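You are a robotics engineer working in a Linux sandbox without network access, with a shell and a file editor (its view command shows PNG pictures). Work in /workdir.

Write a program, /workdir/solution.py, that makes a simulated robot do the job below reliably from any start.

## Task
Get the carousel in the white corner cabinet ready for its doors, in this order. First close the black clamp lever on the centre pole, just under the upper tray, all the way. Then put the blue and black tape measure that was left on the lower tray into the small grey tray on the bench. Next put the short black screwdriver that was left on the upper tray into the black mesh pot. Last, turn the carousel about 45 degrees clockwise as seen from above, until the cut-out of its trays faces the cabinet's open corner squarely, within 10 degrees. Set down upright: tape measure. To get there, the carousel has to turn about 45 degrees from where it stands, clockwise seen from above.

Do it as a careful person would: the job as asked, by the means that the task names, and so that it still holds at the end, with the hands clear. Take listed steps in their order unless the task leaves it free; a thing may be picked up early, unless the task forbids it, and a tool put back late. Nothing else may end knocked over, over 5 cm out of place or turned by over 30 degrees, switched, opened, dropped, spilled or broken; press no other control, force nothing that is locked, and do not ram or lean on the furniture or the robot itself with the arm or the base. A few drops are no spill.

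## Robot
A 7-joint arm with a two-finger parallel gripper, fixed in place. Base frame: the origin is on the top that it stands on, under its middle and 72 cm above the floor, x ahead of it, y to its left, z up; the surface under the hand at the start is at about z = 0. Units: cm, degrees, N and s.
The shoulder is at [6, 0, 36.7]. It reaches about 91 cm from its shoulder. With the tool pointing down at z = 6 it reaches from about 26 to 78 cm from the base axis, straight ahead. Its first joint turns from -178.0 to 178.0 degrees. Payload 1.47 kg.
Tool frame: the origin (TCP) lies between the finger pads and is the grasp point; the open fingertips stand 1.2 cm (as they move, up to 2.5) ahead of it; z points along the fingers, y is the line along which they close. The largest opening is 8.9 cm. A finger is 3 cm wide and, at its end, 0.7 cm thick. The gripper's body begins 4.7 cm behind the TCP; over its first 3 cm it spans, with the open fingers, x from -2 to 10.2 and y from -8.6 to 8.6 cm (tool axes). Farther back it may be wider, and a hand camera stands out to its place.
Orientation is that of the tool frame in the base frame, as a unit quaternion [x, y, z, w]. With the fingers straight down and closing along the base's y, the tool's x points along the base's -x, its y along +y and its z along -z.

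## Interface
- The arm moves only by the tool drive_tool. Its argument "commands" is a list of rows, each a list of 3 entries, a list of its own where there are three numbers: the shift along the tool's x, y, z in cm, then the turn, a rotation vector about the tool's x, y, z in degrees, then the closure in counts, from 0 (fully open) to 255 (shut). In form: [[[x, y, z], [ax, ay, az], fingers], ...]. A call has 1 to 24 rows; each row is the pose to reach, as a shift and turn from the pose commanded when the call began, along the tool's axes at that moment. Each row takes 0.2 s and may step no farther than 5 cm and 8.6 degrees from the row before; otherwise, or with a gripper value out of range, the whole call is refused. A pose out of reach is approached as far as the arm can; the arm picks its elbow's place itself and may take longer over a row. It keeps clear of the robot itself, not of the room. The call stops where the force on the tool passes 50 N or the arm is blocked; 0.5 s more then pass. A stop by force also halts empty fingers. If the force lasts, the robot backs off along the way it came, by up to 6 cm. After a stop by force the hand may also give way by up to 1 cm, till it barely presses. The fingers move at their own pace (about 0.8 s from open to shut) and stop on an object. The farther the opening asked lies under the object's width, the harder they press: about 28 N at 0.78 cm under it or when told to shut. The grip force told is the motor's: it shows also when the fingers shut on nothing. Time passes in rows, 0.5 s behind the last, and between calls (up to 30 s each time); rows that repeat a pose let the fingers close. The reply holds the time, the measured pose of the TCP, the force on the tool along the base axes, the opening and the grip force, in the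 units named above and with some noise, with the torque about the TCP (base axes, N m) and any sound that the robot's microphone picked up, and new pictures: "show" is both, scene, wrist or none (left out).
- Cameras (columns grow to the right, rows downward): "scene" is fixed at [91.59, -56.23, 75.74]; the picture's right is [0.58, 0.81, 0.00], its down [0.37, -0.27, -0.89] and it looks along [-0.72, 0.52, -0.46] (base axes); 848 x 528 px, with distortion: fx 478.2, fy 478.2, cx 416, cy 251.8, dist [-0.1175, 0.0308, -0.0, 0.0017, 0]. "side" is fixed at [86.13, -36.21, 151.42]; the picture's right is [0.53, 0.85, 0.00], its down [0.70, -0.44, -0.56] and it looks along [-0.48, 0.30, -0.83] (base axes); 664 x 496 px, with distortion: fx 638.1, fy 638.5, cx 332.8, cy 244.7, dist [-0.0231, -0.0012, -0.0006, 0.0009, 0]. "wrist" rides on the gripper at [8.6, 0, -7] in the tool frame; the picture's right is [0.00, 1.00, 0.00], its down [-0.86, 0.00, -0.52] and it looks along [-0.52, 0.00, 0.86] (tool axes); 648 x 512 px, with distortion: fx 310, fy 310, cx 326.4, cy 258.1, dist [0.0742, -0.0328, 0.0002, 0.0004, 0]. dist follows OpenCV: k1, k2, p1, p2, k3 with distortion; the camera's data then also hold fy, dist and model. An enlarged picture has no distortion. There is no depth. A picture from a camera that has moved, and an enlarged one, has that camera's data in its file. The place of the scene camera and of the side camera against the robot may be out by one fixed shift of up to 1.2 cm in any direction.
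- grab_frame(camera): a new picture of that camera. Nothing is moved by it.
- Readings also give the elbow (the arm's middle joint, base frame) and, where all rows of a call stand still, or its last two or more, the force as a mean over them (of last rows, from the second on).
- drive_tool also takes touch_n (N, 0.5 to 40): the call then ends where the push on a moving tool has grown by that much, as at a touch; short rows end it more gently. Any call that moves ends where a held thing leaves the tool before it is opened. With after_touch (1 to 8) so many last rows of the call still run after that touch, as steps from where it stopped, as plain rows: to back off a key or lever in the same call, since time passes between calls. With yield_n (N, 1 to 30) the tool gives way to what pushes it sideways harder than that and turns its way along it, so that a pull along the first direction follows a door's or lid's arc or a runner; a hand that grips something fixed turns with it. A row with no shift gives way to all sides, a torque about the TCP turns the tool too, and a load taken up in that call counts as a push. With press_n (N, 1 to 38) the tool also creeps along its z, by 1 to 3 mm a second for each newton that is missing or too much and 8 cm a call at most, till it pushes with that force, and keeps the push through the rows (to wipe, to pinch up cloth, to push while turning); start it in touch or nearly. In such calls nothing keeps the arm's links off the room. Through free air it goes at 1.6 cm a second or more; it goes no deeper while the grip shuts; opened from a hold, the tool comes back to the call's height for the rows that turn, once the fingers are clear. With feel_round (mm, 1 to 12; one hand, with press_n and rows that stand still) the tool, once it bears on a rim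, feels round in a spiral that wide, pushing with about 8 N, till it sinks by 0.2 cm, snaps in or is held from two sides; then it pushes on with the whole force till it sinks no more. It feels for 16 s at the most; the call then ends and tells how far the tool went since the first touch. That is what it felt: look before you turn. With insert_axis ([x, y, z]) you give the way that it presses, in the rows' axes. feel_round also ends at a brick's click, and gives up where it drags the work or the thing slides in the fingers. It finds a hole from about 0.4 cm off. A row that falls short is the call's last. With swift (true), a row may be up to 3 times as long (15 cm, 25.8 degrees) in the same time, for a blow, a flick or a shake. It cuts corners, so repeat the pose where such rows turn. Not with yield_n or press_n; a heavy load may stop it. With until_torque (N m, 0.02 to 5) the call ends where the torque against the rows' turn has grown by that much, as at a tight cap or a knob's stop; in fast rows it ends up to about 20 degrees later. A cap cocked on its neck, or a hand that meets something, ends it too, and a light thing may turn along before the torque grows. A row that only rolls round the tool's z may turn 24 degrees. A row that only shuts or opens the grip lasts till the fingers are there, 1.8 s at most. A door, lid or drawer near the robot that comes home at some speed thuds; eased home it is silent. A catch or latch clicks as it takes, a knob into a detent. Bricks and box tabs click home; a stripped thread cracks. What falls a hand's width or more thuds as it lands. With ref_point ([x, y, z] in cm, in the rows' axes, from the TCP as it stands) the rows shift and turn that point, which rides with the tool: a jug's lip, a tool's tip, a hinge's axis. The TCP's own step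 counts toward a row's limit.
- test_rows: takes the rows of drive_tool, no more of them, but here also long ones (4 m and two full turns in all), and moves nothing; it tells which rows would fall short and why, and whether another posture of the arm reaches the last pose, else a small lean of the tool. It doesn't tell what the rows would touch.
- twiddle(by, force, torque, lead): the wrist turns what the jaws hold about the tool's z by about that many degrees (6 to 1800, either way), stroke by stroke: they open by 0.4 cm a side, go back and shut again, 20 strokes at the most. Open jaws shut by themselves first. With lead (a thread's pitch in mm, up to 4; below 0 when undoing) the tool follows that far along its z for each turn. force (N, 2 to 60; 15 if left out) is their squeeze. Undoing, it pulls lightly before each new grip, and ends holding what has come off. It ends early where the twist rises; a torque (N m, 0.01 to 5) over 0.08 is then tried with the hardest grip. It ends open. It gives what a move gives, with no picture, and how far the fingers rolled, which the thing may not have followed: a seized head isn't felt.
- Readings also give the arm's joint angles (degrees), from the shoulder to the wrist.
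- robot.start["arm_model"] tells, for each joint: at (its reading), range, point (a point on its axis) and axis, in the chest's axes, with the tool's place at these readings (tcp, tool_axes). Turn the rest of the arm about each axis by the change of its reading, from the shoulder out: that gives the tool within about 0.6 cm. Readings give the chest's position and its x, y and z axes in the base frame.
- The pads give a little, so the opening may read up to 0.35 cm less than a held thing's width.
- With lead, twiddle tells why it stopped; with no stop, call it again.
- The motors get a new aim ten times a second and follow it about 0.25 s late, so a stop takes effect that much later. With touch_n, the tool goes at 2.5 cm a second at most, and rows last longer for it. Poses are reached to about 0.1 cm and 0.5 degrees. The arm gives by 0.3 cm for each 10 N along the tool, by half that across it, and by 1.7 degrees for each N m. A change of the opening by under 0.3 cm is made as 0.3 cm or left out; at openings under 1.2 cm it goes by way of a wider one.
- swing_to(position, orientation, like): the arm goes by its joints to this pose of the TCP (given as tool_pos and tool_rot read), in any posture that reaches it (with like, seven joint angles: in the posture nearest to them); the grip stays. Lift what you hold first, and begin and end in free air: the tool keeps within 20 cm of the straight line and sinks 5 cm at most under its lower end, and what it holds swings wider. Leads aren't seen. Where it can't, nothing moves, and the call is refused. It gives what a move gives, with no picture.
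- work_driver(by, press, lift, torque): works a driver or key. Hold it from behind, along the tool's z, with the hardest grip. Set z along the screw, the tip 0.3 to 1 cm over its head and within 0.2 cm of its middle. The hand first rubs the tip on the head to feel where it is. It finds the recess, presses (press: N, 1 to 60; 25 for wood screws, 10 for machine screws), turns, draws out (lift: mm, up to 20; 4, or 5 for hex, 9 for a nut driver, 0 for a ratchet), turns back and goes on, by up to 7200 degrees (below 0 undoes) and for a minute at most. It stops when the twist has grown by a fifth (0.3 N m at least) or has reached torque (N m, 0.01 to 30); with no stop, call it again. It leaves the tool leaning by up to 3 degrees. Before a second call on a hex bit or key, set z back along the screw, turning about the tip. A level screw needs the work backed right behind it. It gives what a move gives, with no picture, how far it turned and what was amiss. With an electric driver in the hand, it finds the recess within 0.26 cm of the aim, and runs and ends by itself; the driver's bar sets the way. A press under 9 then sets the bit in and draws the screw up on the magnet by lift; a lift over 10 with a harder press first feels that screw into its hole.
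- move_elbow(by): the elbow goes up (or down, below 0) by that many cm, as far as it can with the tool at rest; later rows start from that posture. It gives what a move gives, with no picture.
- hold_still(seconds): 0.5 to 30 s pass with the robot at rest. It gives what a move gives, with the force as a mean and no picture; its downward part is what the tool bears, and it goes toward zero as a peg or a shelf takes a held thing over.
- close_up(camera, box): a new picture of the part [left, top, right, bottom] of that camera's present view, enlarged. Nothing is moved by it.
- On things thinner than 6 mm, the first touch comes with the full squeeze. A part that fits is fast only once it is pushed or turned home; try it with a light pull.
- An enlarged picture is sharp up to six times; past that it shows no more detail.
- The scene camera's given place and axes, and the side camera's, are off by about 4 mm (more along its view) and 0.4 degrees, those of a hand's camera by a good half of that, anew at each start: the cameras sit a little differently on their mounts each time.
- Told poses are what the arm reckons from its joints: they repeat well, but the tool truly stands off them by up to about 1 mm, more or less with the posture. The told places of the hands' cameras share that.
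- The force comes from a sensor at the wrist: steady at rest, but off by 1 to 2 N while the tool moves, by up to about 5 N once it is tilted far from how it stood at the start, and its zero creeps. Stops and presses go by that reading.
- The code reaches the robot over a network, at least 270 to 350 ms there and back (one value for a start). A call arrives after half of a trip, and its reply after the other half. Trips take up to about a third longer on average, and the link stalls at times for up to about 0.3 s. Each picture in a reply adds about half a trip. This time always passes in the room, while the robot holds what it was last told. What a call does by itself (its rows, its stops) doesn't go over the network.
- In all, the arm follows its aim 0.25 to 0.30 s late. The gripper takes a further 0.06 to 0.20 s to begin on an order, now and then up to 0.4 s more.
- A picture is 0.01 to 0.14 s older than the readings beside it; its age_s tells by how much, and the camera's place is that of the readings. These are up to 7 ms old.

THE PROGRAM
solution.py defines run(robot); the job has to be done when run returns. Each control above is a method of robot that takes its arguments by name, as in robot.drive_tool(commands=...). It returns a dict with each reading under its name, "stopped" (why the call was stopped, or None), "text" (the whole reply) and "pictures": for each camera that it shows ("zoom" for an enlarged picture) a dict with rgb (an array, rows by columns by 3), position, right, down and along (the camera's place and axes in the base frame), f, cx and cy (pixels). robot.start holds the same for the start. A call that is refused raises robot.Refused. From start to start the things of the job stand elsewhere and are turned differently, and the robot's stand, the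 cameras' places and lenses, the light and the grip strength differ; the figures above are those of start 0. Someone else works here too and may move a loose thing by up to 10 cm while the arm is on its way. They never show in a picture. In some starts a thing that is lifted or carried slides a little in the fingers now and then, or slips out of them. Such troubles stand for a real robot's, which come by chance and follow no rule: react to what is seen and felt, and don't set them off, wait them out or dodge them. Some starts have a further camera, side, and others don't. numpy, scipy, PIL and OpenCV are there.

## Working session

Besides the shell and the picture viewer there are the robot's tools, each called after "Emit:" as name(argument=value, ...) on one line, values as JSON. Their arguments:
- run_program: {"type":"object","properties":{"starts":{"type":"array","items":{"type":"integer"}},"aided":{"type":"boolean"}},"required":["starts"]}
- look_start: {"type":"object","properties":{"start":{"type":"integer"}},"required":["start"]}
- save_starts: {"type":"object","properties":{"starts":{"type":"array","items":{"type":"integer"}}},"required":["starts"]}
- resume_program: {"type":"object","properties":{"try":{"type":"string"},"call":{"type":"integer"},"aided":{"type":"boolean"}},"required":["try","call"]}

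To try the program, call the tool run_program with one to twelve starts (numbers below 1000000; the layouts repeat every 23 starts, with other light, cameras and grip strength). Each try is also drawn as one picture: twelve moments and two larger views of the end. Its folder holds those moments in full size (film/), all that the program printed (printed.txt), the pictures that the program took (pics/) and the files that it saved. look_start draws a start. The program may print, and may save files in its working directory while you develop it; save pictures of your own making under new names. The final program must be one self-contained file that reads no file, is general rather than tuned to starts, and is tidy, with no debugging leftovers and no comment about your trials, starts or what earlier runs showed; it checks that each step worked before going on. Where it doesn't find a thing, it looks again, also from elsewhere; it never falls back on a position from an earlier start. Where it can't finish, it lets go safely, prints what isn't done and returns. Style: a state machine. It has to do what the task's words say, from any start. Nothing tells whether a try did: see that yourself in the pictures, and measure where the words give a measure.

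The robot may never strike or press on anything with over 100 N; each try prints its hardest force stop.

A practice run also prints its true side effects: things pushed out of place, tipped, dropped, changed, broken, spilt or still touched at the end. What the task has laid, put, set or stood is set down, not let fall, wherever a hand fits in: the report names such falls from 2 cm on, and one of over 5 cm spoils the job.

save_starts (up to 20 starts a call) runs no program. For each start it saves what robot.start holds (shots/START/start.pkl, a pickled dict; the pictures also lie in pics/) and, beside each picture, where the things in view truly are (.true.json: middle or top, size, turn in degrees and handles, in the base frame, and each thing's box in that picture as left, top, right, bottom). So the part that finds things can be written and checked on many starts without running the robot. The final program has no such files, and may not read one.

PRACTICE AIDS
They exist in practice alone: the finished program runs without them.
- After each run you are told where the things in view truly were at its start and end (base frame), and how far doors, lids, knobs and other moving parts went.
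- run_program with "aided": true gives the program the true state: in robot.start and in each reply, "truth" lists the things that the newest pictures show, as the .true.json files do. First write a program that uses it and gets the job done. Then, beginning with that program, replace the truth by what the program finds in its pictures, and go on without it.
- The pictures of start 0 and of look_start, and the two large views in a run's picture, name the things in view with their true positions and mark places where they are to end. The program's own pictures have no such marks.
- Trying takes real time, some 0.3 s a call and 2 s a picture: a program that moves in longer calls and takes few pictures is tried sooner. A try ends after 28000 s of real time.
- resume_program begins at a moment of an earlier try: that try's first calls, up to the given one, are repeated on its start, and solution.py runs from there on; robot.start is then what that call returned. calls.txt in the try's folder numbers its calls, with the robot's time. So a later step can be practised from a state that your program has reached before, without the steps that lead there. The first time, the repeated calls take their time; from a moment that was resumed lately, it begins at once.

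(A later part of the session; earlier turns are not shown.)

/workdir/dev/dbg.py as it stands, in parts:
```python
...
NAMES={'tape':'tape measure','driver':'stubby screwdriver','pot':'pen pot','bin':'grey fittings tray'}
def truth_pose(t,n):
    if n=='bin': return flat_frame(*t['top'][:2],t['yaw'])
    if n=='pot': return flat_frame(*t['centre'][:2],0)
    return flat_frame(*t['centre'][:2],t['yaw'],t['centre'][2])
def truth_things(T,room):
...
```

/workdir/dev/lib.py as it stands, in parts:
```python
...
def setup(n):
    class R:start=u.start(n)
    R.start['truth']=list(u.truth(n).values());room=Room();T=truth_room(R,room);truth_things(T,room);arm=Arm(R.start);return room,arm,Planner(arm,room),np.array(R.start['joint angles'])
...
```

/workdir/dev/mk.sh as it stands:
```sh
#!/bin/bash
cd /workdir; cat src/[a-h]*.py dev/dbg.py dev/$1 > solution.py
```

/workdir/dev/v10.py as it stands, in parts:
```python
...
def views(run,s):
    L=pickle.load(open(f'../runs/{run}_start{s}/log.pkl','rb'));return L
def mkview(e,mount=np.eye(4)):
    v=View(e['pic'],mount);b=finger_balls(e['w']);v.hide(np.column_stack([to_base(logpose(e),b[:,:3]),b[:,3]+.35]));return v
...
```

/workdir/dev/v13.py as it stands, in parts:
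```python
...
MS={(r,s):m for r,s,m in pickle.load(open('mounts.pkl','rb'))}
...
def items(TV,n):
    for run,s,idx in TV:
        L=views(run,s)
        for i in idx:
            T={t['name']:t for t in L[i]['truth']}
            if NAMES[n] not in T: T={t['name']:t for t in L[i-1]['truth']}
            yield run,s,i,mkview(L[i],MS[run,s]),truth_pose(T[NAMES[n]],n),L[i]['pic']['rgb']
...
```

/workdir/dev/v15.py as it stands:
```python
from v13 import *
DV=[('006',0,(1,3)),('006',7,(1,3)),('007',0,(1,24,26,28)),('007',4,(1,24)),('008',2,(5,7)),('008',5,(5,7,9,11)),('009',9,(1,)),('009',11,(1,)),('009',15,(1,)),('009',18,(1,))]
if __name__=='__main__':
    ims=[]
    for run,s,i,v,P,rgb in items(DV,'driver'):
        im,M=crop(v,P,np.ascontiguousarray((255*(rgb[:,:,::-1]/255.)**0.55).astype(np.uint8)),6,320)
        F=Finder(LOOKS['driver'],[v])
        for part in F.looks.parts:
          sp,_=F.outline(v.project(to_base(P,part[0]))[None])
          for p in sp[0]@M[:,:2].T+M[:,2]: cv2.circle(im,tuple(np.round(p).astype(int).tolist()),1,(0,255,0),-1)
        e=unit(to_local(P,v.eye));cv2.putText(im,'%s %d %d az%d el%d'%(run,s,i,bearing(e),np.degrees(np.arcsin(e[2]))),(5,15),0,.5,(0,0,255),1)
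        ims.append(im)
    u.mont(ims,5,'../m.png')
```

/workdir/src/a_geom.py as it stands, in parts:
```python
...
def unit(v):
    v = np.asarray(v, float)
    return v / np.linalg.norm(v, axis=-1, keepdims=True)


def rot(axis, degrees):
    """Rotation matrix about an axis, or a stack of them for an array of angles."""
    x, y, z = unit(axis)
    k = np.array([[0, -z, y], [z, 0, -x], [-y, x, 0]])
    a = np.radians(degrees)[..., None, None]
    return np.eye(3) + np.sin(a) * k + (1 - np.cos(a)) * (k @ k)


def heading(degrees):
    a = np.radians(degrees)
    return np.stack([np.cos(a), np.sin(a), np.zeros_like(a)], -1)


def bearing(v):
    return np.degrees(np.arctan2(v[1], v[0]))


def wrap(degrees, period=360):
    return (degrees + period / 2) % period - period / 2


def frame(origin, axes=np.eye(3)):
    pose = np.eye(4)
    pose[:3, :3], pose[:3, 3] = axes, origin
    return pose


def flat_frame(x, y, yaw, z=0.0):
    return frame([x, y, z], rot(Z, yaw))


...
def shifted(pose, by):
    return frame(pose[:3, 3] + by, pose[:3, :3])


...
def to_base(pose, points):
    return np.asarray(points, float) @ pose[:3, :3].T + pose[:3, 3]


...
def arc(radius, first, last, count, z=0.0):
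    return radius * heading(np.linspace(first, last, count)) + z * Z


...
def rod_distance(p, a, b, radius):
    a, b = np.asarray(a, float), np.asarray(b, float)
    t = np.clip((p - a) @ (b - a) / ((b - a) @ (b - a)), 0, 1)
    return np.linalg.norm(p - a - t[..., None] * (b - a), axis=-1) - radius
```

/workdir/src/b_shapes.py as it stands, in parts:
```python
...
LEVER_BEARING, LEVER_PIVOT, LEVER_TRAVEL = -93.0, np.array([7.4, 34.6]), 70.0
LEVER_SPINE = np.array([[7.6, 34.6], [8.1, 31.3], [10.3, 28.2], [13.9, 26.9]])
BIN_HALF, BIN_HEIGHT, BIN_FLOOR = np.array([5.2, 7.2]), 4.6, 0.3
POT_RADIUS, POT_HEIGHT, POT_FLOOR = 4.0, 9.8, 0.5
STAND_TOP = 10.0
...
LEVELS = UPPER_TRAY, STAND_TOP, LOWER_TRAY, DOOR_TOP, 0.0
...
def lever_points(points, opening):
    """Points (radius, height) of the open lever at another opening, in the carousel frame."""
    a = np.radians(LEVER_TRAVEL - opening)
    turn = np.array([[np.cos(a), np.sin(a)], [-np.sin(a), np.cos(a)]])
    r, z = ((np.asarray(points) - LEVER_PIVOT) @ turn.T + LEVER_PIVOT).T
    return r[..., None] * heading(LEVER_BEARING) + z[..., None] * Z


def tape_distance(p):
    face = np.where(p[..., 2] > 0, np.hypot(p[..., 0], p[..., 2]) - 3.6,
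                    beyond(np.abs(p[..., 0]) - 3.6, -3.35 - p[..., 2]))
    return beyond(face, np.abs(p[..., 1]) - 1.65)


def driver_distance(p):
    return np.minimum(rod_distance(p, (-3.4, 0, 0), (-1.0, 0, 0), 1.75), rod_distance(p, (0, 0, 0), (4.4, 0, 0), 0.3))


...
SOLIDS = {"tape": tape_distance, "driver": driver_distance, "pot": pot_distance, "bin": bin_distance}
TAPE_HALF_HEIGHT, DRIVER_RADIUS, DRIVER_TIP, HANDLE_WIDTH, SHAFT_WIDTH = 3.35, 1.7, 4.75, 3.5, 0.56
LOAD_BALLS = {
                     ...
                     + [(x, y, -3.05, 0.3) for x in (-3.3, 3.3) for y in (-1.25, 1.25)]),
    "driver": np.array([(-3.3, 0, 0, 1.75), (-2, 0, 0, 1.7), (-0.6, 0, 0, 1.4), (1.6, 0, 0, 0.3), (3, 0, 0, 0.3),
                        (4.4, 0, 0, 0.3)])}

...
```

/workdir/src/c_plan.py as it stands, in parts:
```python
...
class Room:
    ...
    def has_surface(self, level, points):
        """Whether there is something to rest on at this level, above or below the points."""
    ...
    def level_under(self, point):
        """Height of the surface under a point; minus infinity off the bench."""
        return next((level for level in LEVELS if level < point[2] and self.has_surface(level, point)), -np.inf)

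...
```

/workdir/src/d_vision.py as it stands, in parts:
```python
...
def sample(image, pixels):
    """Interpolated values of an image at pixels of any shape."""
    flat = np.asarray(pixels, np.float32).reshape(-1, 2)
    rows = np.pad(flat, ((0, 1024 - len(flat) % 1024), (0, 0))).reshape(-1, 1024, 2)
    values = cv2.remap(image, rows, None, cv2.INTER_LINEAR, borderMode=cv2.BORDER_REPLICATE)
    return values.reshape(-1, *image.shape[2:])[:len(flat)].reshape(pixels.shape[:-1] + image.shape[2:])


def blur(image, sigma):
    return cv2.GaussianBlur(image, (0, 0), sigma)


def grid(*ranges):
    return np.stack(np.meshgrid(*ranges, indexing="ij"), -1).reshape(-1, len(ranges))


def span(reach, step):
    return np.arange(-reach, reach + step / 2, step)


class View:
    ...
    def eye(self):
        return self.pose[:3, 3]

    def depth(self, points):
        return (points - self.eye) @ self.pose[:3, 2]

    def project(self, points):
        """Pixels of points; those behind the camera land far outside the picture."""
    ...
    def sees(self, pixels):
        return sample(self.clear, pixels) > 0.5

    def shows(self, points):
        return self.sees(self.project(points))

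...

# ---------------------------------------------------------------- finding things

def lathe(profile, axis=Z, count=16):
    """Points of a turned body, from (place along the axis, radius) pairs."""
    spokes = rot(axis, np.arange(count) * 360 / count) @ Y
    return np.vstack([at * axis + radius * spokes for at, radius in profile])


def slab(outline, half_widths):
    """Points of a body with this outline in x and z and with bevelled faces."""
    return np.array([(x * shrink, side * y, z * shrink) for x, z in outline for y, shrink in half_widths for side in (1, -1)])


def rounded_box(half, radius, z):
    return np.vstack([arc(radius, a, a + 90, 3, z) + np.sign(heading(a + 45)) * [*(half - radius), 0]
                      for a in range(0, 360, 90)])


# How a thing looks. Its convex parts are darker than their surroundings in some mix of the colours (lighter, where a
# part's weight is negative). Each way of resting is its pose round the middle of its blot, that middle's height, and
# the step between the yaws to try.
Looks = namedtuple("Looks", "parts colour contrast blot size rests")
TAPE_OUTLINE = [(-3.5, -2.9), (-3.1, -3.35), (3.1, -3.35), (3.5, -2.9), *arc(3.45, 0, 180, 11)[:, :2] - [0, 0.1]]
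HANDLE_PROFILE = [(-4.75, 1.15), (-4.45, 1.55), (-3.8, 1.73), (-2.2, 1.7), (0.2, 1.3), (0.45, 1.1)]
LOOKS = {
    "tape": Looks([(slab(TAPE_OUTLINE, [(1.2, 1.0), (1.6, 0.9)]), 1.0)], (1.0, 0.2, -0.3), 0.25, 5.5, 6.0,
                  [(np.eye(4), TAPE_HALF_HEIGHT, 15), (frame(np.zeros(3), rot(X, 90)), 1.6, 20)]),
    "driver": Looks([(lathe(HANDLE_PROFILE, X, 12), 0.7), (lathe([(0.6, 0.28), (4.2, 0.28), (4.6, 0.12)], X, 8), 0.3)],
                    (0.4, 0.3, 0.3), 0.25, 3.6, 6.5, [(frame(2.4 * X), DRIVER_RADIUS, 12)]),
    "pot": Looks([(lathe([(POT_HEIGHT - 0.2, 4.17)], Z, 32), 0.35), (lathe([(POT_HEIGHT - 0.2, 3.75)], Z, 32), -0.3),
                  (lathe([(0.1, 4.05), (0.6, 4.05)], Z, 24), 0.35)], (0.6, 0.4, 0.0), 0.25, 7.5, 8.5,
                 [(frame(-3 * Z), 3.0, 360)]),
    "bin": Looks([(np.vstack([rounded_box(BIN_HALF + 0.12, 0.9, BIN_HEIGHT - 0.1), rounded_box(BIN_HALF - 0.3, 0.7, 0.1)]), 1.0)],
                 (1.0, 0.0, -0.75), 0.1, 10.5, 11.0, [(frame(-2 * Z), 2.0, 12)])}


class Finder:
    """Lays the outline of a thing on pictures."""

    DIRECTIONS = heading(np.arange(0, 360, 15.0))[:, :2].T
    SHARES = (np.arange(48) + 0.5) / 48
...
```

View /workdir/m.png

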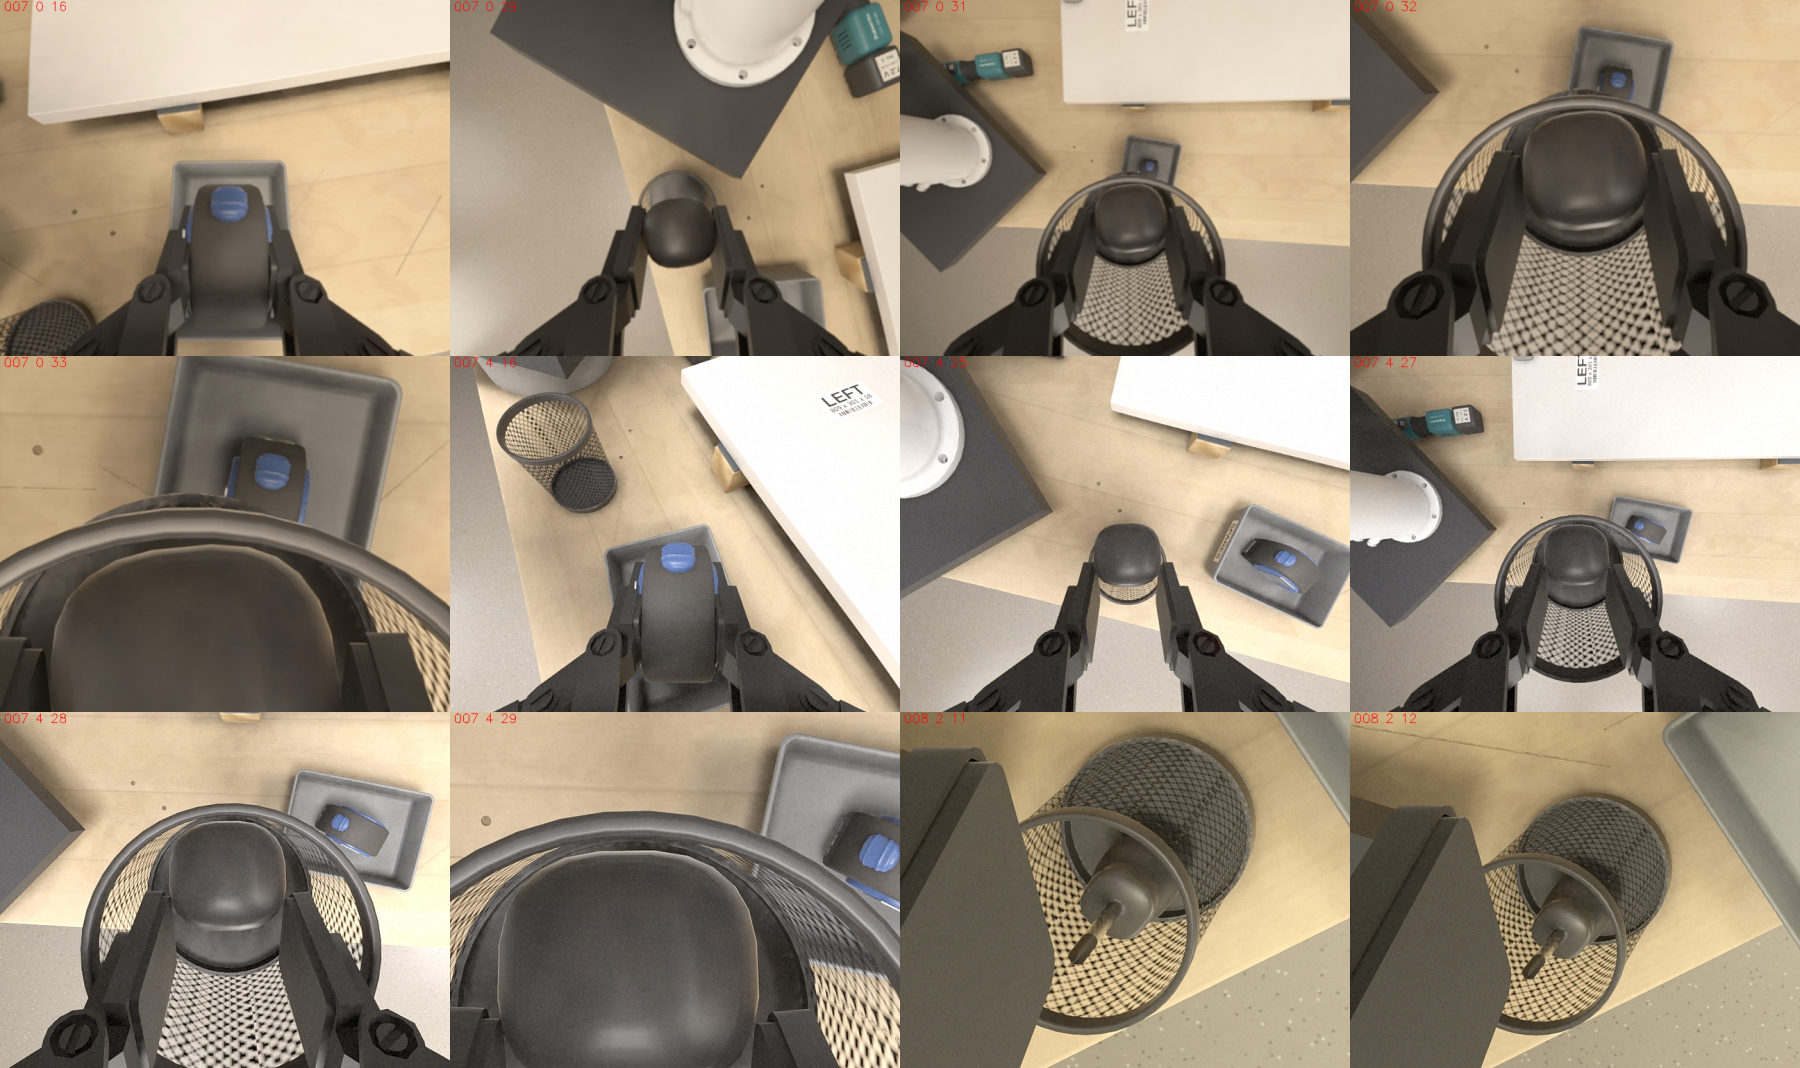

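```bash
cd /workdir; cp -r src /tmp/src_bak_$(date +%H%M); python - <<'E'
import re
p='src/d_vision.py';s=open(p).read()
a=s.index('# ---------------------------------------------------------------- finding things')
head=s[:a]
head=head.rstrip()+'''


def lever_opening(view, carousel):
    """How far the lever stands open, from where its dark blade lies in the picture; None if it is not seen."""
    pieces = list(zip(LEVER_SPINE[1:], LEVER_SPINE[2:]))
    blade = np.vstack([np.linspace(a, b, 9)[1:-1] for a, b in pieces])
    normals = np.repeat([unit((b - a)[::-1] * [1, -1]) for a, b in pieces], 7, axis=0)
    across = blade + np.array([-1.3, -0.25, 0, 0.25, 1.3])[:, None, None] * normals
    openings = np.arange(-8.0, LEVER_TRAVEL + 12)
    pixels = view.project(to_base(carousel, [lever_points(across, opening) for opening in openings]))
    shade = sample(blur(view.gray, 1.5), pixels)
    fit = (np.tanh((shade[:, [0, -1]].min(1) - shade[:, 1:-1].max(1)) / 0.2) * view.sees(pixels).all(1)).mean(1)
    return openings[fit > 0.8 * fit.max()].mean() if fit.max() > 0.25 else None


'''
tail='''# ---------------------------------------------------------------- finding things

def lathe(profile, axis=Z, count=16):
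    """Points of a turned body, from (place along the axis, radius) pairs."""
    spokes = rot(axis, np.arange(count) * 360 / count) @ np.roll(axis, 1)
    return np.vstack([at * axis + radius * spokes for at, radius in profile])


def rounded_box(half, radius, z):
    return np.vstack([arc(radius, a, a + 90, 3, z) + np.sign(heading(a + 45)) * [*(half - radius), 0]
                      for a in range(0, 360, 90)])


# A part of a thing is convex and darker than its surroundings in some mix of the colours (lighter, if its weight is
# negative). A part with a face counts only from that side. A rest is the thing's pose round the middle of its blot,
# with that middle's height. The blot is the radius of a ring that clears the thing.
Part = namedtuple("Part", "points weight colours face", defaults=(None,))
Looks = namedtuple("Looks", "parts rests blot size yaw_step")
DARK, BLUE, WARM, GREY = (0.8, 0.6, 0.6), (3.0, 0.0, -3.0), (2.4, 1.6, 0.0), (10.0, 0.0, -7.5)


def tape_parts():
    side = [(-3.5, -3.35), (3.5, -3.35), (3.47, 0), (2.55, 2.5), (1.35, 3.25), (0, 3.4), (-1.3, 3.15), (-2.6, 2.5),
            (-3.3, 1.25), (-3.62, -0.1)]
    case = [(x * shrink, y, z * shrink) for x, z in side for y, shrink in ((-1.55, 0.94), (-1.35, 1), (1.35, 1), (1.55, 0.94))]
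    discs = [lathe([(y, 2.5)], Y) + [-0.2, 0, 0.2] for y in (-1.8, 1.8)]
    button = to_base(frame([2.2, 0, 2.9], rot(Y, 35)), lathe([(0, 0.85), (0.4, 0.7)], Z, 8))
    return [Part(np.vstack([case, *discs]), 1.0, (3.0, 0.6, -0.9)), Part(discs[0], 0.5, BLUE, -Y),
            Part(discs[1], 0.5, BLUE, Y), Part(button, 0.25, BLUE, unit(X + 1.4 * Z))]


LOOKS = {
    "tape": Looks(tape_parts(), [(np.eye(4), TAPE_HALF_HEIGHT)] + [(frame(0 * Z, rot(X, a)), 1.8) for a in (90, -90)],
                  5.5, 6.0, 15),
    "driver": Looks([Part(lathe([(-4.55, 1.08), (-4.07, 1.7), (-3, 1.82), (0.28, 1.3), (0.43, 1.05)], X, 12), 0.7, DARK),
                     Part(lathe([(3.3, 0.3), (4.3, 0.3), (DRIVER_TIP, 0.12)], X, 8), 0.3, DARK, X)],
                    [(shifted(DRIVER_REST, [2.4, 0, -1.6]), 1.6)], 3.6, 6.5, 10),
    "pot": Looks([Part(lathe([(POT_HEIGHT - 0.2, 4.17)], Z, 32), 0.35, WARM),
                  Part(lathe([(POT_HEIGHT - 0.2, 3.75)], Z, 32), -0.3, WARM),
                  Part(lathe([(0.1, 4.05), (0.6, 4.05)], Z, 24), 0.35, WARM)], [(frame(-3 * Z), 3.0)], 7.5, 8.5, 360),
    "bin": Looks([Part(np.vstack([rounded_box(BIN_HALF + 0.12, 0.9, BIN_HEIGHT - 0.1),
                                  rounded_box(BIN_HALF - 0.3, 0.7, 0.1)]), 1.0, GREY)],
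                 [(frame(-2 * Z), 2.0)], 10.5, 11.0, 12)}


class Finder:
    """Lays the outline of a thing on a picture."""

    DIRECTIONS = heading(np.arange(0, 360, 12.0))[:, :2].T
    SHARES = (np.arange(48) + 0.5) / 48

    def __init__(self, name, view):
        self.looks, self.view, self.images = LOOKS[name], view, {}

    def image(self, colours, gap):
        key = colours, max(round(2 * np.log2(gap)), 0)
        if key not in self.images:
            self.images[key] = blur(self.view.light @ np.float32(colours), 0.6 * 2 ** (key[1] / 2))
        return self.images[key]

    def outline(self, points, poses):
        """Evenly spaced pixels on the convex outline of the points at each pose, and the outward normals there."""
        pixels = self.view.project(points @ poses[:, :3, :3].swapaxes(1, 2) + poses[:, None, :3, 3])
        corners = np.take_along_axis(pixels, (pixels @ self.DIRECTIONS).argmax(1)[..., None], 1)
        sides = np.roll(corners, -1, 1) - corners
        lengths = np.linalg.norm(sides, axis=-1) + 1e-6
        ends = np.cumsum(lengths, 1)
        along = self.SHARES * ends[:, -1:]
        row, k = np.arange(len(poses))[:, None], (along[..., None] > ends[:, None]).sum(-1)
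        tangents = sides[row, k] / lengths[row, k, None]
        spots = corners[row, k] + tangents * (along - ends[row, k] + lengths[row, k])[..., None]
        return spots, tangents[..., ::-1] * [1, -1]

    def share_in_sight(self, pose):
        return np.mean([self.view.sees(self.outline(part.points, pose[None])[0]) for part in self.looks.parts])

    def scores(self, poses, reach):
        """For each pose, from -1 to 1: the contrast across the outline, taken this far to both sides."""
        view, total, weights = self.view, 0, 0
        gap = np.clip(reach * view.f / max(np.median(view.depth(poses[:, :3, 3])), 5), 1, 20)
        to_eye = np.einsum("ni,nij->nj", unit(view.eye - poses[:, :3, 3]), poses[:, :3, :3])
        for points, weight, colours, face in self.looks.parts:
            if face is not None:
                weight = weight * np.clip(3 * (to_eye @ face + (0.93 if face is X else -0.1)), 0, 1)
            image, (spots, normals) = self.image(colours, gap), self.outline(points, poses)
            contrast = np.tanh(sample(image, spots + gap * normals) - sample(image, spots - gap * normals))
            seen = view.sees(spots)
            total += weight * (contrast * seen).sum(1) / np.maximum(seen.sum(1), 0.7 * len(self.SHARES))
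            weights += np.abs(weight)
        return total / weights

    def score(self, pose, reach=0.2):
        return self.scores(pose[None], reach)[0]

    def refine(self, pose, reaches=(0.3, 0.15)):
        """Slide and turn a pose on its level until the outline fits best."""
        moves = grid(span(1, 1), span(1, 1), span(int(self.looks.yaw_step < 360), 1))
        for reach in reaches:
            for step in (reach, reach / 2.5):
                for _ in range(12):
                    poses = np.tile(pose, (len(moves), 1, 1))
                    poses[:, :2, 3] += step * moves[:, :2]
                    poses[:, :3, :3] = rot(Z, 80 / self.looks.size * step * moves[:, 2]) @ pose[:3, :3]
                    best = (self.scores(poses, reach) - 1e-5 * np.abs(moves).sum(1)).argmax()
                    pose = poses[best]
                    if not moves[best].any():
                        break
        return pose

    def blots(self, room, levels, height, near, within, count):
        """Points this high over a surface at which the picture has a dark blot of the thing's size."""
        view = self.view
        rows, columns = view.gray.shape
        pixels = grid(np.arange(2, columns, 3.0), np.arange(2, rows, 3.0))
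        rays = view.rays(pixels) @ view.pose[:3, :3].T
        far = np.full(len(rays), np.inf)
        for level in levels:
            to = (level + height - view.eye[2]) / np.minimum(rays[:, 2], -1e-6)
            far = np.where((to > 5) & (to < far) & room.has_surface(level, view.eye + rays * to[:, None]), to, far)
        points = view.eye + rays * np.minimum(far, 999)[:, None]
        good = np.nonzero(view.sees(pixels) & (np.linalg.norm((points - near)[:, :2], axis=1) < within))[0]
        good = good[np.unique(np.round(points[good] / 0.9), axis=0, return_index=True)[1]]
        if len(good) > count:
            ring = self.looks.blot * (view.f / far[good])[:, None, None] * self.DIRECTIONS.T[::2]
            image = self.image(self.looks.parts[0].colours, 0.1 * np.median(ring[:, 0, 0]))
            outer, inner = (sample(image, pixels[good, None] + share * ring) for share in (1.0, 0.2))
            good = good[np.argsort(-np.tanh((outer - inner) / 2).mean(1))[:count]]
        return points[good]

    def search(self, room, levels, near, within, count=200):
        """The best poses of the thing at rest, each in a place or a stance of its own, best first."""
        fits, yaws = [], np.arange(0, 360, self.looks.yaw_step)
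        for rest, height in self.looks.rests:
            points = self.blots(room, levels, height, near, within, count)
            poses = np.tile(np.eye(4), (len(points), len(yaws), 1, 1))
            poses[..., :3, :3], poses[..., :3, 3] = rot(Z, yaws), points[:, None]
            poses = (poses @ rest).reshape(-1, 4, 4)
            scores = self.scores(poses, 0.5) if len(poses) else []
            for _ in range(4):
                if len(scores):
                    best = poses[scores.argmax()]
                    fits.append(self.refine(best, (0.5, 0.25)))
                    other = np.linalg.norm(poses[:, :3] - best[:3], axis=1) @ [2, 0, 0, 1] > 2.5
                    poses, scores = poses[other], scores[other]
        return sorted(fits, key=self.score, reverse=True)


'''
open(p,'w').write(head+tail)
p='src/b_shapes.py';s=open(p).read()
s=s.replace("POT_RADIUS, POT_HEIGHT, POT_FLOOR = 4.0, 9.8, 0.5","POT_RADIUS, POT_HEIGHT, POT_FLOOR = 4.0, 9.8, 0.6")
s=s.replace("np.abs(p[..., 1]) - 1.65)","np.abs(p[..., 1]) - 1.75)")
s=s.replace("rod_distance(p, (-3.4, 0, 0), (-1.0, 0, 0), 1.75)","rod_distance(p, (-3.0, 0, 0), (-1.0, 0, 0), 1.8)")
s=s.replace("TAPE_HALF_HEIGHT, DRIVER_RADIUS, DRIVER_TIP, HANDLE_WIDTH, SHAFT_WIDTH = 3.35, 1.7, 4.75, 3.5, 0.56","TAPE_HALF_HEIGHT, DRIVER_TIP, HANDLE_WIDTH = 3.35, 4.8, 3.5\nDRIVER_REST = frame(1.33 * Z, rot(Y, 6.6))")
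s=s.replace("[(-3.3, 0, 0, 1.75), (-2, 0, 0, 1.7), (-0.6, 0, 0, 1.4), (1.6, 0, 0, 0.3), (3, 0, 0, 0.3),\n                        (4.4, 0, 0, 0.3)]","[(-3.0, 0, 0, 1.8), (-2, 0, 0, 1.7), (-0.7, 0, 0, 1.4), (1.6, 0, 0, 0.3), (3, 0, 0, 0.3),\n                        (4.5, 0, 0, 0.3)]")
open(p,'w').write(s)
p='dev/dbg.py';s=open(p).read()
s=s.replace("    return flat_frame(*t['centre'][:2],t['yaw'],t['centre'][2])","    if n=='driver': return flat_frame(*t['centre'][:2],t['yaw'],t['centre'][2]-1.7)@DRIVER_REST\n    return flat_frame(*t['centre'][:2],t['yaw'],t['centre'][2])")
open(p,'w').write(s)
E
cd dev; cat > v19.py <<'E'
from v15 import *
TV=[('006',0,(6,9,11)),('006',7,(6,9,11)),('007',0,(7,15,19)),('007',4,(7,15,19))]
def pe(P,T,n):
    return np.r_[(T[:3,:3].T@(P[:3,3]-T[:3,3]))[:2],wrap(bearing(P[:3,0])-bearing(T[:3,0])),np.degrees(np.arccos(min(1,P[2,2]/T[2,2])))]
if __name__=='__main__':
  for n,VV in (('tape',TV),('driver',DV)):
    for run,s,idx in VV:
        L=views(run,s);room,*_=setup(s)
        for i in idx:
            j=i
            while L[j]['cam']!='wrist': j-=1
            T={t['name']:t for t in L[j]['truth']};TP=truth_pose(T[NAMES[n]],n);t0=time.time()
            F=Finder(n,mkview(L[j],MS[run,s]));P=F.search(room,LEVELS,np.zeros(3),200);t1=time.time()
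            G=Finder(n,mkview(L[i],MS[run,s]));Q=G.search(room,[room.level_under(TP[:3,3])],TP[:3,3],5,40);R=G.refine(Q[0])
            wrong=[round(F.score(p),2) for p in P if np.linalg.norm(p[:3,3]-TP[:3,3])>4][:1];wz=[round(G.score(p),2) for p in Q if abs(pe(p,TP,n)[2:]).max()>15][:1]
            print(n,run,s,i,pe(P[0],TP,n),'%.2f'%F.score(P[0]),*wrong,'zoom',pe(R,TP,n),'%.2f'%G.score(R),*wz,'%.1f %.1f'%(t1-t0,time.time()-t1))
  for run,s,idx in (('006',0,(7,)),('006',7,(7,)),('007',0,(9,11)),('007',4,(9,11))):
    L=views(run,s);room,*_=setup(s)
    for i in idx:
        T={t['name']:t for t in L[i]['truth']};car=room.cabinet@flat_frame(0,0,T['carousel']['now'])
        print(T['tray clamp lever']['now'],[lever_opening(mkview(L[i],MS[run,s]),shifted(car,d)) for d in (0*X,.3*X,-.3*X,.3*Y,-.3*Y)],lever_opening(mkview(L[i],MS[run,s]),car@flat_frame(0,0,6)))
E
python v19.py
```

```text
tape 006 0 6 [-0.07 -0.1  -2.    0.  ] 0.85 0.35 zoom [-0.22 -0.09 -2.33  0.  ] 0.87 0.74 1.2 0.5
tape 006 0 9 [ -0.63  -1.24 -44.67   0.  ] 0.55 0.46 zoom [  -0.24    0.05 -172.47    0.  ] 0.56 0.56 1.2 0.5
tape 006 0 11 [ 0.18 -0.06 -1.33  0.  ] 0.82 0.53 zoom [ 0.22 -0.09 -2.93  0.  ] 0.85 0.61 1.1 0.5
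tape 006 7 6 [ 0.05  0.12 -6.33  0.  ] 0.63 0.51 zoom [-0.15  0.05 -3.53  0.  ] 0.70 0.54 1.2 0.5
tape 006 7 9 [-0.05  0.3   3.33  0.  ] 0.78 0.36 zoom [0.06 0.22 0.53 0.  ] 0.83 0.65 1.3 0.6
tape 006 7 11 [-0.11 -0.1  -4.67  0.  ] 0.72 zoom [-0.14 -0.1  -5.2   0.  ] 0.78 0.63 1.2 0.5
tape 007 0 7 [-0.14 -0.17 -2.    0.  ] 0.84 0.33 zoom [-0.14 -0.13 -2.07  0.  ] 0.86 0.73 1.2 0.5
tape 007 0 15 [-0.06  0.03  1.    0.  ] 0.76 zoom [-0.12  0.03 -1.    0.  ] 0.78 0.63 1.2 0.6
tape 007 0 19 [ -8.52  16.71 -14.67  90.  ] 0.51 0.51 zoom [-0.06 -0.04 -1.67  0.  ] 0.67 0.4 1.3 0.5
tape 007 4 7 [-0.    0.09  5.67  0.  ] 0.77 0.67 zoom [-0.22  0.17  4.07  0.  ] 0.79 0.66 1.1 0.5
tape 007 4 15 [-0.25 -0.08  0.67  0.  ] 0.82 0.5 zoom [-0.22 -0.1  -0.67  0.  ] 0.83 0.65 1.2 0.5
tape 007 4 19 [ 0.04 -0.12 -3.    0.  ] 0.73 0.38 zoom [-0.1  -0.14 -1.87  0.  ] 0.70 0.41 1.2 0.5
driver 006 0 1 [-0.09  0.08 -0.23  0.  ] 0.84 0.46 zoom [-0.07  0.03 -0.23  0.  ] 0.88 0.47 0.3 0.1
driver 006 0 3 [ 41.28   5.34 -55.92   0.  ] 0.49 0.49 zoom [ 0.04  0.08 -0.23  0.  ] 0.90 0.45 0.5 0.2
driver 006 7 1 [-0.01  0.06  0.23  0.  ] 0.81 0.54 zoom [0.08 0.07 0.23 0.  ] 0.81 0.55 0.3 0.1
driver 006 7 3 [ 0.06  0.06 -1.    0.  ] 0.85 0.52 zoom [-0.03  0.06 -0.26  0.  ] 0.89 0.52 0.3 0.1
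driver 007 0 1 [ 0.01  0.1  -0.23  0.  ] 0.84 0.46 zoom [-0.03  0.05 -0.23  0.  ] 0.88 0.47 0.3 0.2
driver 007 0 24 [ 0.05 -0.02 -0.23  0.  ] 0.86 0.39 zoom [ 0.12  0.03 -0.23  0.  ] 0.89 0.44 0.3 0.1
driver 007 0 26 [-0.1  -0.16 -1.23  0.  ] 0.79 0.37 zoom [-0.03 -0.12 -0.74  0.  ] 0.84 0.48 0.4 0.2
driver 007 0 28 [ 0.1  -0.2  -1.38  0.  ] 0.83 0.46 zoom [ 0.41 -0.21 -2.15  0.  ] 0.78 0.3 0.1
driver 007 4 1 [-0.01 -0.12 -1.38  0.  ] 0.79 0.5 zoom [ 0.02 -0.12 -1.75  0.  ] 0.77 0.44 0.3 0.1
driver 007 4 24 [-0.21  0.02  1.54  0.  ] 0.83 zoom [-0.03 -0.01  0.92  0.  ] 0.83 0.3 0.1
driver 008 2 5 [-32.85  33.99 -16.31   0.  ] 0.54 0.54 zoom [ 0.    0.04 -0.03  0.  ] 0.86 0.54 0.5 0.1
driver 008 2 7 [-36.79  33.54 -18.31   0.  ] 0.51 0.51 zoom [-0.08  0.01 -0.28  0.  ] 0.87 0.5 0.3 0.1
driver 008 5 5 [ -43.06  -48.78 -112.23    0.  ] 0.49 0.49 zoom [ 0.03  0.06 -0.51  0.  ] 0.90 0.5 0.3 0.1
driver 008 5 7 [-88.08  92.28 117.77   0.  ] 0.63 0.63 zoom [ 0.02 -0.01 -0.38  0.  ] 0.87 0.48 0.3 0.1
driver 008 5 9 [ 0.02 -0.04  0.    0.  ] 0.84 0.5 zoom [ 0.05 -0.04  0.    0.  ] 0.85 0.5 0.4 0.1
driver 008 5 11 [ 0.1  -0.05  0.    0.  ] 0.86 0.68 zoom [ 0.18 -0.08  0.    0.  ] 0.84 0.67 0.3 0.2
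driver 009 9 1 [-0.39 -0.38 -0.31  0.  ] 0.87 0.46 zoom [-0.44 -0.39 -0.31  0.  ] 0.89 0.47 0.3 0.1
driver 009 11 1 [-0.09 -0.06 -1.08  0.  ] 0.87 0.47 zoom [-0.1   0.02 -0.34  0.  ] 0.87 0.45 0.3 0.1
driver 009 15 1 [ 0.08 -0.09 -0.85  0.  ] 0.85 0.34 zoom [ 0.02 -0.08 -0.69  0.  ] 0.89 0.46 0.3 0.1
driver 009 18 1 [ 0.1  -0.06 -0.08  0.  ] 0.87 0.53 zoom [ 0.1  -0.12 -0.08  0.  ] 0.87 0.53 0.5 0.1
70.0 [None, None, None, None, None] None
70.0 [None, None, None, None, None] None
70.0 [None, None, None, None, None] None
0.0 [None, None, None, None, None] None
70.0 [None, None, None, None, None] None
0.0 [None, None, None, None, None] None
```

```bash
cd /workdir; python - <<'E'
p='src/b_shapes.py';s=open(p).read()
s=s.replace("r, z = ((np.asarray(points) - LEVER_PIVOT) @ turn.T + LEVER_PIVOT).T","r, z = np.moveaxis((np.asarray(points) - LEVER_PIVOT) @ turn.T + LEVER_PIVOT, -1, 0)")
open(p,'w').write(s)
p='src/d_vision.py';s=open(p).read()
s=s.replace("good = good[np.argsort(-np.tanh((outer - inner) / 2).mean(1))[:count]]","good = good[np.argsort(-np.tanh(1.5 * (outer - inner) - 0.5).mean(1))[:count]]")
open(p,'w').write(s)
E
cd dev; cat > v20.py <<'E'
from v19 import *
IT=list(items(TV[:2]+[('007',0,(7,15,19)),('007',4,(7,15,19))],'tape'))
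FS=[Finder('tape',it[3]) for it in IT];PS=np.array([it[4] for it in IT]);base=LOOKS['tape']
def parts(x):
    discs=[lathe([(y,x[1])],Y)+[x[2],0,x[3]] for y in (-x[0],x[0])]
    button=to_base(frame([x[4],0,x[5]],rot(Y,35)),lathe([(0,x[6]),(0.4,x[6]-.15)],Z,8))
    return [Part(discs[0],0.5,BLUE,-Y),Part(discs[1],0.5,BLUE,Y),Part(button,0.25,BLUE,unit(X+1.4*Z))]
def cost(x,reach):
    c=0
    for F,P in zip(FS,PS):
        F.looks=base._replace(parts=[base.parts[0]._replace(weight=0.3)]+parts(x));c-=F.score(P,reach)
    return c/len(FS)
x=np.array([1.8,2.5,-0.2,0.2,2.2,2.9,0.85])
for reach in (0.2,0.12,0.1):
    r=minimize(cost,x,args=(reach,),method='Powell',bounds=[(v-0.5,v+0.5) for v in x],options=dict(maxiter=4,xtol=0.01));x=r.x;print(r.fun,x)
E
python v20.py; python v19.py | awk '{print}' | tail -26
```

```text
-0.7849779898910377 [ 1.59  2.82 -0.15  0.1   2.1   2.66  0.89]
-0.6865328116016731 [ 1.57  2.8  -0.17  0.08  2.11  2.65  0.93]
-0.6402281270481316 [ 1.56  2.8  -0.16  0.08  2.12  2.64  0.93]
driver 006 0 1 [-0.09  0.08 -0.23  0.  ] 0.84 0.46 zoom [-0.07  0.03 -0.23  0.  ] 0.88 0.47 0.3 0.1
driver 006 0 3 [ 41.28   5.34 -55.92   0.  ] 0.49 0.49 zoom [ 0.04  0.08 -0.23  0.  ] 0.90 0.45 0.3 0.1
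driver 006 7 1 [-0.01  0.06  0.23  0.  ] 0.81 0.54 zoom [0.08 0.07 0.23 0.  ] 0.81 0.55 0.4 0.1
driver 006 7 3 [ 0.06  0.06 -1.    0.  ] 0.85 0.52 zoom [-0.03  0.06 -0.26  0.  ] 0.89 0.52 0.3 0.1
driver 007 0 1 [ 0.01  0.1  -0.23  0.  ] 0.84 0.46 zoom [-0.03  0.05 -0.23  0.  ] 0.88 0.47 0.3 0.1
driver 007 0 24 [ 0.05 -0.02 -0.23  0.  ] 0.86 0.39 zoom [ 0.12  0.03 -0.23  0.  ] 0.89 0.44 0.3 0.1
driver 007 0 26 [-0.1  -0.16 -1.23  0.  ] 0.79 0.37 zoom [-0.03 -0.12 -0.74  0.  ] 0.84 0.48 0.4 0.1
driver 007 0 28 [ 0.1  -0.2  -1.38  0.  ] 0.83 0.46 zoom [ 0.41 -0.21 -2.15  0.  ] 0.78 0.3 0.1
driver 007 4 1 [-0.01 -0.12 -1.38  0.  ] 0.79 0.5 zoom [ 0.02 -0.12 -1.75  0.  ] 0.77 0.44 0.3 0.1
driver 007 4 24 [-0.21  0.02  1.54  0.  ] 0.83 zoom [-0.03 -0.01  0.92  0.  ] 0.83 0.3 0.1
driver 008 2 5 [ 0.02  0.01 -0.77  0.  ] 0.86 0.54 zoom [ 0.    0.04 -0.03  0.  ] 0.86 0.54 0.3 0.1
driver 008 2 7 [-36.79  33.54 -18.31   0.  ] 0.51 0.51 zoom [-0.08  0.01 -0.28  0.  ] 0.87 0.5 0.4 0.1
driver 008 5 5 [ -43.06  -48.78 -112.23    0.  ] 0.49 0.49 zoom [ 0.03  0.06 -0.51  0.  ] 0.90 0.5 0.3 0.1
driver 008 5 7 [-88.08  92.28 117.77   0.  ] 0.63 0.63 zoom [ 0.02 -0.01 -0.38  0.  ] 0.87 0.48 0.3 0.1
driver 008 5 9 [ 0.02 -0.04  0.    0.  ] 0.84 0.5 zoom [ 0.05 -0.04  0.    0.  ] 0.85 0.5 0.3 0.1
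driver 008 5 11 [ 0.1  -0.05  0.    0.  ] 0.86 0.68 zoom [ 0.18 -0.08  0.    0.  ] 0.84 0.67 0.3 0.2
driver 009 9 1 [-0.39 -0.38 -0.31  0.  ] 0.87 0.45 zoom [-0.44 -0.39 -0.31  0.  ] 0.89 0.47 0.5 0.1
driver 009 11 1 [-0.09 -0.06 -1.08  0.  ] 0.87 0.47 zoom [-0.1   0.02 -0.34  0.  ] 0.87 0.47 0.3 0.1
driver 009 15 1 [ 0.08 -0.09 -0.85  0.  ] 0.85 0.42 zoom [ 0.02 -0.08 -0.69  0.  ] 0.89 0.46 0.3 0.1
driver 009 18 1 [ 0.1  -0.06 -0.08  0.  ] 0.87 0.53 zoom [ 0.1  -0.12 -0.08  0.  ] 0.87 0.53 0.3 0.1
70.0 [np.float64(71.0), np.float64(72.0), np.float64(69.0), np.float64(71.0), np.float64(70.5)] 74.0
70.0 [np.float64(72.0), np.float64(74.0), np.float64(71.0), np.float64(73.0), np.float64(72.0)] 75.5
70.0 [np.float64(71.0), np.float64(72.0), np.float64(69.0), np.float64(71.0), np.float64(70.5)] 74.0
0.0 [np.float64(1.0), np.float64(4.0), np.float64(-2.5), np.float64(2.0), np.float64(0.5)] 3.0
70.0 [np.float64(71.5), np.float64(73.0), np.float64(69.0), np.float64(71.5), np.float64(70.5)] 75.0
0.0 [np.float64(1.0), np.float64(4.0), np.float64(-2.0), np.float64(1.5), np.float64(0.0)] 2.0
```

```bash
cd /workdir; python - <<'E'
p='src/d_vision.py';s=open(p).read()
a=s.index('    def blots(');
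s=s[:a]+'''    def blots(self, room, level, height, near, within, count):
        """Points this high over a surface at which the picture has a dark blot of the thing's size."""
        view = self.view
        points = grid(span(within, 0.9), span(within, 0.9), [0]) + [*near[:2], level + height]
        points = points[view.shows(points) & room.has_surface(level, points) & (view.depth(points) > 5)]
        for above in (other for other in LEVELS if level + height < other < view.eye[2]):
            share = (above - level - height) / (view.eye[2] - level - height)
            points = points[~room.has_surface(above, points + share * (view.eye - points))]
        if len(points) <= count:
            return points
        ring = self.looks.blot * (view.f / view.depth(points))[:, None, None] * self.DIRECTIONS.T[::2]
        image = self.image(self.looks.parts[0].colours, 0.1 * np.median(ring[:, 0, 0]))
        outer, inner = (sample(image, view.project(points)[:, None] + share * ring) for share in (1.0, 0.2))
        return points[np.argsort(-np.tanh(1.5 * (outer - inner) - 0.5).mean(1))[:count]]

    def search(self, room, levels, near, within, count=120):
        """The best poses of the thing at rest, each in a place or a stance of its own, best first."""
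        fits, yaws = [], np.arange(0, 360, self.looks.yaw_step)
        for level, (rest, height) in itertools.product(levels, self.looks.rests):
            points = self.blots(room, level, height, near, within, count)
            poses = np.tile(np.eye(4), (len(points), len(yaws), 1, 1))
            poses[..., :3, :3], poses[..., :3, 3] = rot(Z, yaws), points[:, None]
            poses = (poses @ rest).reshape(-1, 4, 4)
            scores = self.scores(poses, 0.5) if len(poses) else np.zeros(0)
            for _ in range(4):
                if scores.max(initial=0) > 0.15:
                    best = poses[scores.argmax()]
                    fits.append(self.refine(best, (0.5, 0.25)))
                    other = np.linalg.norm(poses[:, :3] - best[:3], axis=1) @ [2, 0, 0, 1] > 2.5
                    poses, scores = poses[other], scores[other]
        return sorted(fits, key=self.score, reverse=True)


'''
s=s.replace("discs = [lathe([(y, 2.5)], Y) + [-0.2, 0, 0.2] for y in (-1.8, 1.8)]","discs = [lathe([(1.56 * side, 2.8), (1.8 * side, 2.45)], Y) + [-0.16, 0, 0.08] for side in (-1, 1)]")
s=s.replace("frame([2.2, 0, 2.9], rot(Y, 35)), lathe([(0, 0.85), (0.4, 0.7)], Z, 8)","frame([2.12, 0, 2.64], rot(Y, 35)), lathe([(0, 0.93), (0.4, 0.78)], Z, 8)")
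open(p,'w').write(s)
E
cd dev; sed -i 's/F.search(room,LEVELS,np.zeros(3),200)/F.search(room,LEVELS,np.zeros(3),90)/' v19.py; python v19.py | head -32
```

```text
tape 006 0 6 [-0.06 -0.08 -2.    0.  ] 0.91 0.35 zoom [-0.06 -0.08 -1.47  0.  ] 0.92 0.74 2.3 0.5
tape 006 0 9 [0.06 0.08 1.67 0.  ] 0.75 0.45 zoom [  -0.14   -0.02 -179.      0.  ] 0.67 0.67 2.9 0.6
tape 006 0 11 [-0.07 -0.01  0.33  0.  ] 0.81 0.52 zoom [-0.06 -0.08 -1.33  0.  ] 0.85 0.66 2.1 0.6
tape 006 7 6 [ 0.19  0.08 -3.    0.  ] 0.69 0.54 zoom [-0.19  0.03 -2.2   0.  ] 0.72 0.6 3.2 0.5
tape 006 7 9 [-0.05  0.3   2.33  0.  ] 0.79 0.36 zoom [0.05 0.18 0.4  0.  ] 0.83 0.64 2.2 0.5
tape 006 7 11 [-0.03 -0.11  1.    0.  ] 0.79 0.42 zoom [-0.04  0.01 -1.13  0.  ] 0.84 0.68 2.5 0.5
tape 007 0 7 [ 0.02 -0.14 -2.    0.  ] 0.91 0.33 zoom [-0.03 -0.1  -0.53  0.  ] 0.91 0.74 2.3 0.5
tape 007 0 15 [0.03 0.04 0.33 0.  ] 0.77 0.34 zoom [-0.02  0.08  0.27  0.  ] 0.77 0.61 2.1 0.5
tape 007 0 19 [ 0.   -0.   -1.33  0.  ] 0.67 0.51 zoom [-0.06 -0.08 -1.4   0.  ] 0.68 0.42 2.2 0.5
tape 007 4 7 [0.08 0.12 2.33 0.  ] 0.86 0.67 zoom [-0.08  0.09  0.4   0.  ] 0.89 0.76 2.2 0.6
tape 007 4 15 [-0.02 -0.11 -0.67  0.  ] 0.79 0.36 zoom [-0.11 -0.08 -0.13  0.  ] 0.81 0.63 1.9 0.5
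tape 007 4 19 [ 0.06 -0.13 -2.33  0.  ] 0.75 0.38 zoom [-0.02 -0.14 -2.    0.  ] 0.70 0.51 2.3 0.5
driver 006 0 1 [-0.02  0.07 -0.23  0.  ] 0.84 0.46 zoom [-0.06  0.03 -0.23  0.  ] 0.88 0.47 0.5 0.1
driver 006 0 3 [0.05 0.03 0.23 0.  ] 0.86 0.49 zoom [ 0.03  0.03 -0.23  0.  ] 0.90 0.47 0.7 0.1
driver 006 7 1 [-0.01  0.07 -0.38  0.  ] 0.81 0.54 zoom [0.08 0.06 0.23 0.  ] 0.81 0.55 0.8 0.1
driver 006 7 3 [ 0.03  0.1  -1.    0.  ] 0.84 0.42 zoom [-0.01  0.07 -0.26  0.  ] 0.89 0.52 0.6 0.1
driver 007 0 1 [0.01 0.11 0.38 0.  ] 0.84 0.46 zoom [-0.02  0.07 -0.23  0.  ] 0.88 0.47 0.6 0.1
driver 007 0 24 [ 0.06  0.01 -0.23  0.  ] 0.87 0.45 zoom [ 0.06  0.01 -0.85  0.  ] 0.89 0.43 0.7 0.1
driver 007 0 26 [-0.09 -0.16 -1.23  0.  ] 0.79 0.46 zoom [-0.05 -0.15 -0.74  0.  ] 0.84 0.48 0.7 0.1
driver 007 0 28 [ 0.06 -0.34 -4.    0.  ] 0.83 0.4 zoom [ 0.4  -0.23 -2.62  0.  ] 0.78 0.6 0.1
driver 007 4 1 [ 0.04 -0.1  -1.54  0.  ] 0.78 0.45 zoom [ 0.05 -0.1  -1.17  0.  ] 0.77 0.44 0.8 0.1
driver 007 4 24 [-0.19  0.06  2.15  0.  ] 0.83 0.52 zoom [-0.03  0.07  2.62  0.  ] 0.82 0.2 0.1
driver 008 2 5 [-0.02  0.01 -0.77  0.  ] 0.86 0.54 zoom [-0.02  0.01 -0.03  0.  ] 0.86 0.54 0.7 0.1
driver 008 2 7 [-0.1   0.06 -0.77  0.  ] 0.86 0.5 zoom [-0.05  0.03 -0.03  0.  ] 0.88 0.5 1.0 0.1
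driver 008 5 5 [ 0.03  0.1  -1.    0.  ] 0.89 0.49 zoom [ 0.01  0.06 -0.51  0.  ] 0.90 0.5 0.6 0.1
driver 008 5 7 [-0.02  0.01 -1.    0.  ] 0.85 0.46 zoom [-0.01  0.02 -0.38  0.  ] 0.87 0.47 0.5 0.1
driver 008 5 9 [ 0.07 -0.04  0.    0.  ] 0.84 0.5 zoom [ 0.01 -0.05  0.    0.  ] 0.85 0.5 0.8 0.1
driver 008 5 11 [ 0.15 -0.09  0.    0.  ] 0.86 0.43 zoom [ 0.14 -0.08  0.    0.  ] 0.84 0.67 0.6 0.1
driver 009 9 1 [-0.38 -0.35 -0.31  0.  ] 0.87 0.46 zoom [-0.4  -0.38 -0.92  0.  ] 0.88 0.47 0.7 0.1
driver 009 11 1 [-0.11 -0.05 -0.92  0.  ] 0.87 0.5 zoom [-0.12  0.01 -0.46  0.  ] 0.87 0.46 0.8 0.1
driver 009 15 1 [ 0.07 -0.04 -0.69  0.  ] 0.86 0.46 zoom [ 0.05 -0.08 -0.69  0.  ] 0.89 0.46 0.7 0.1
driver 009 18 1 [ 0.06 -0.05 -0.08  0.  ] 0.87 0.54 zoom [ 0.1  -0.07  0.66  0.  ] 0.87 0.53 0.6 0.1
```

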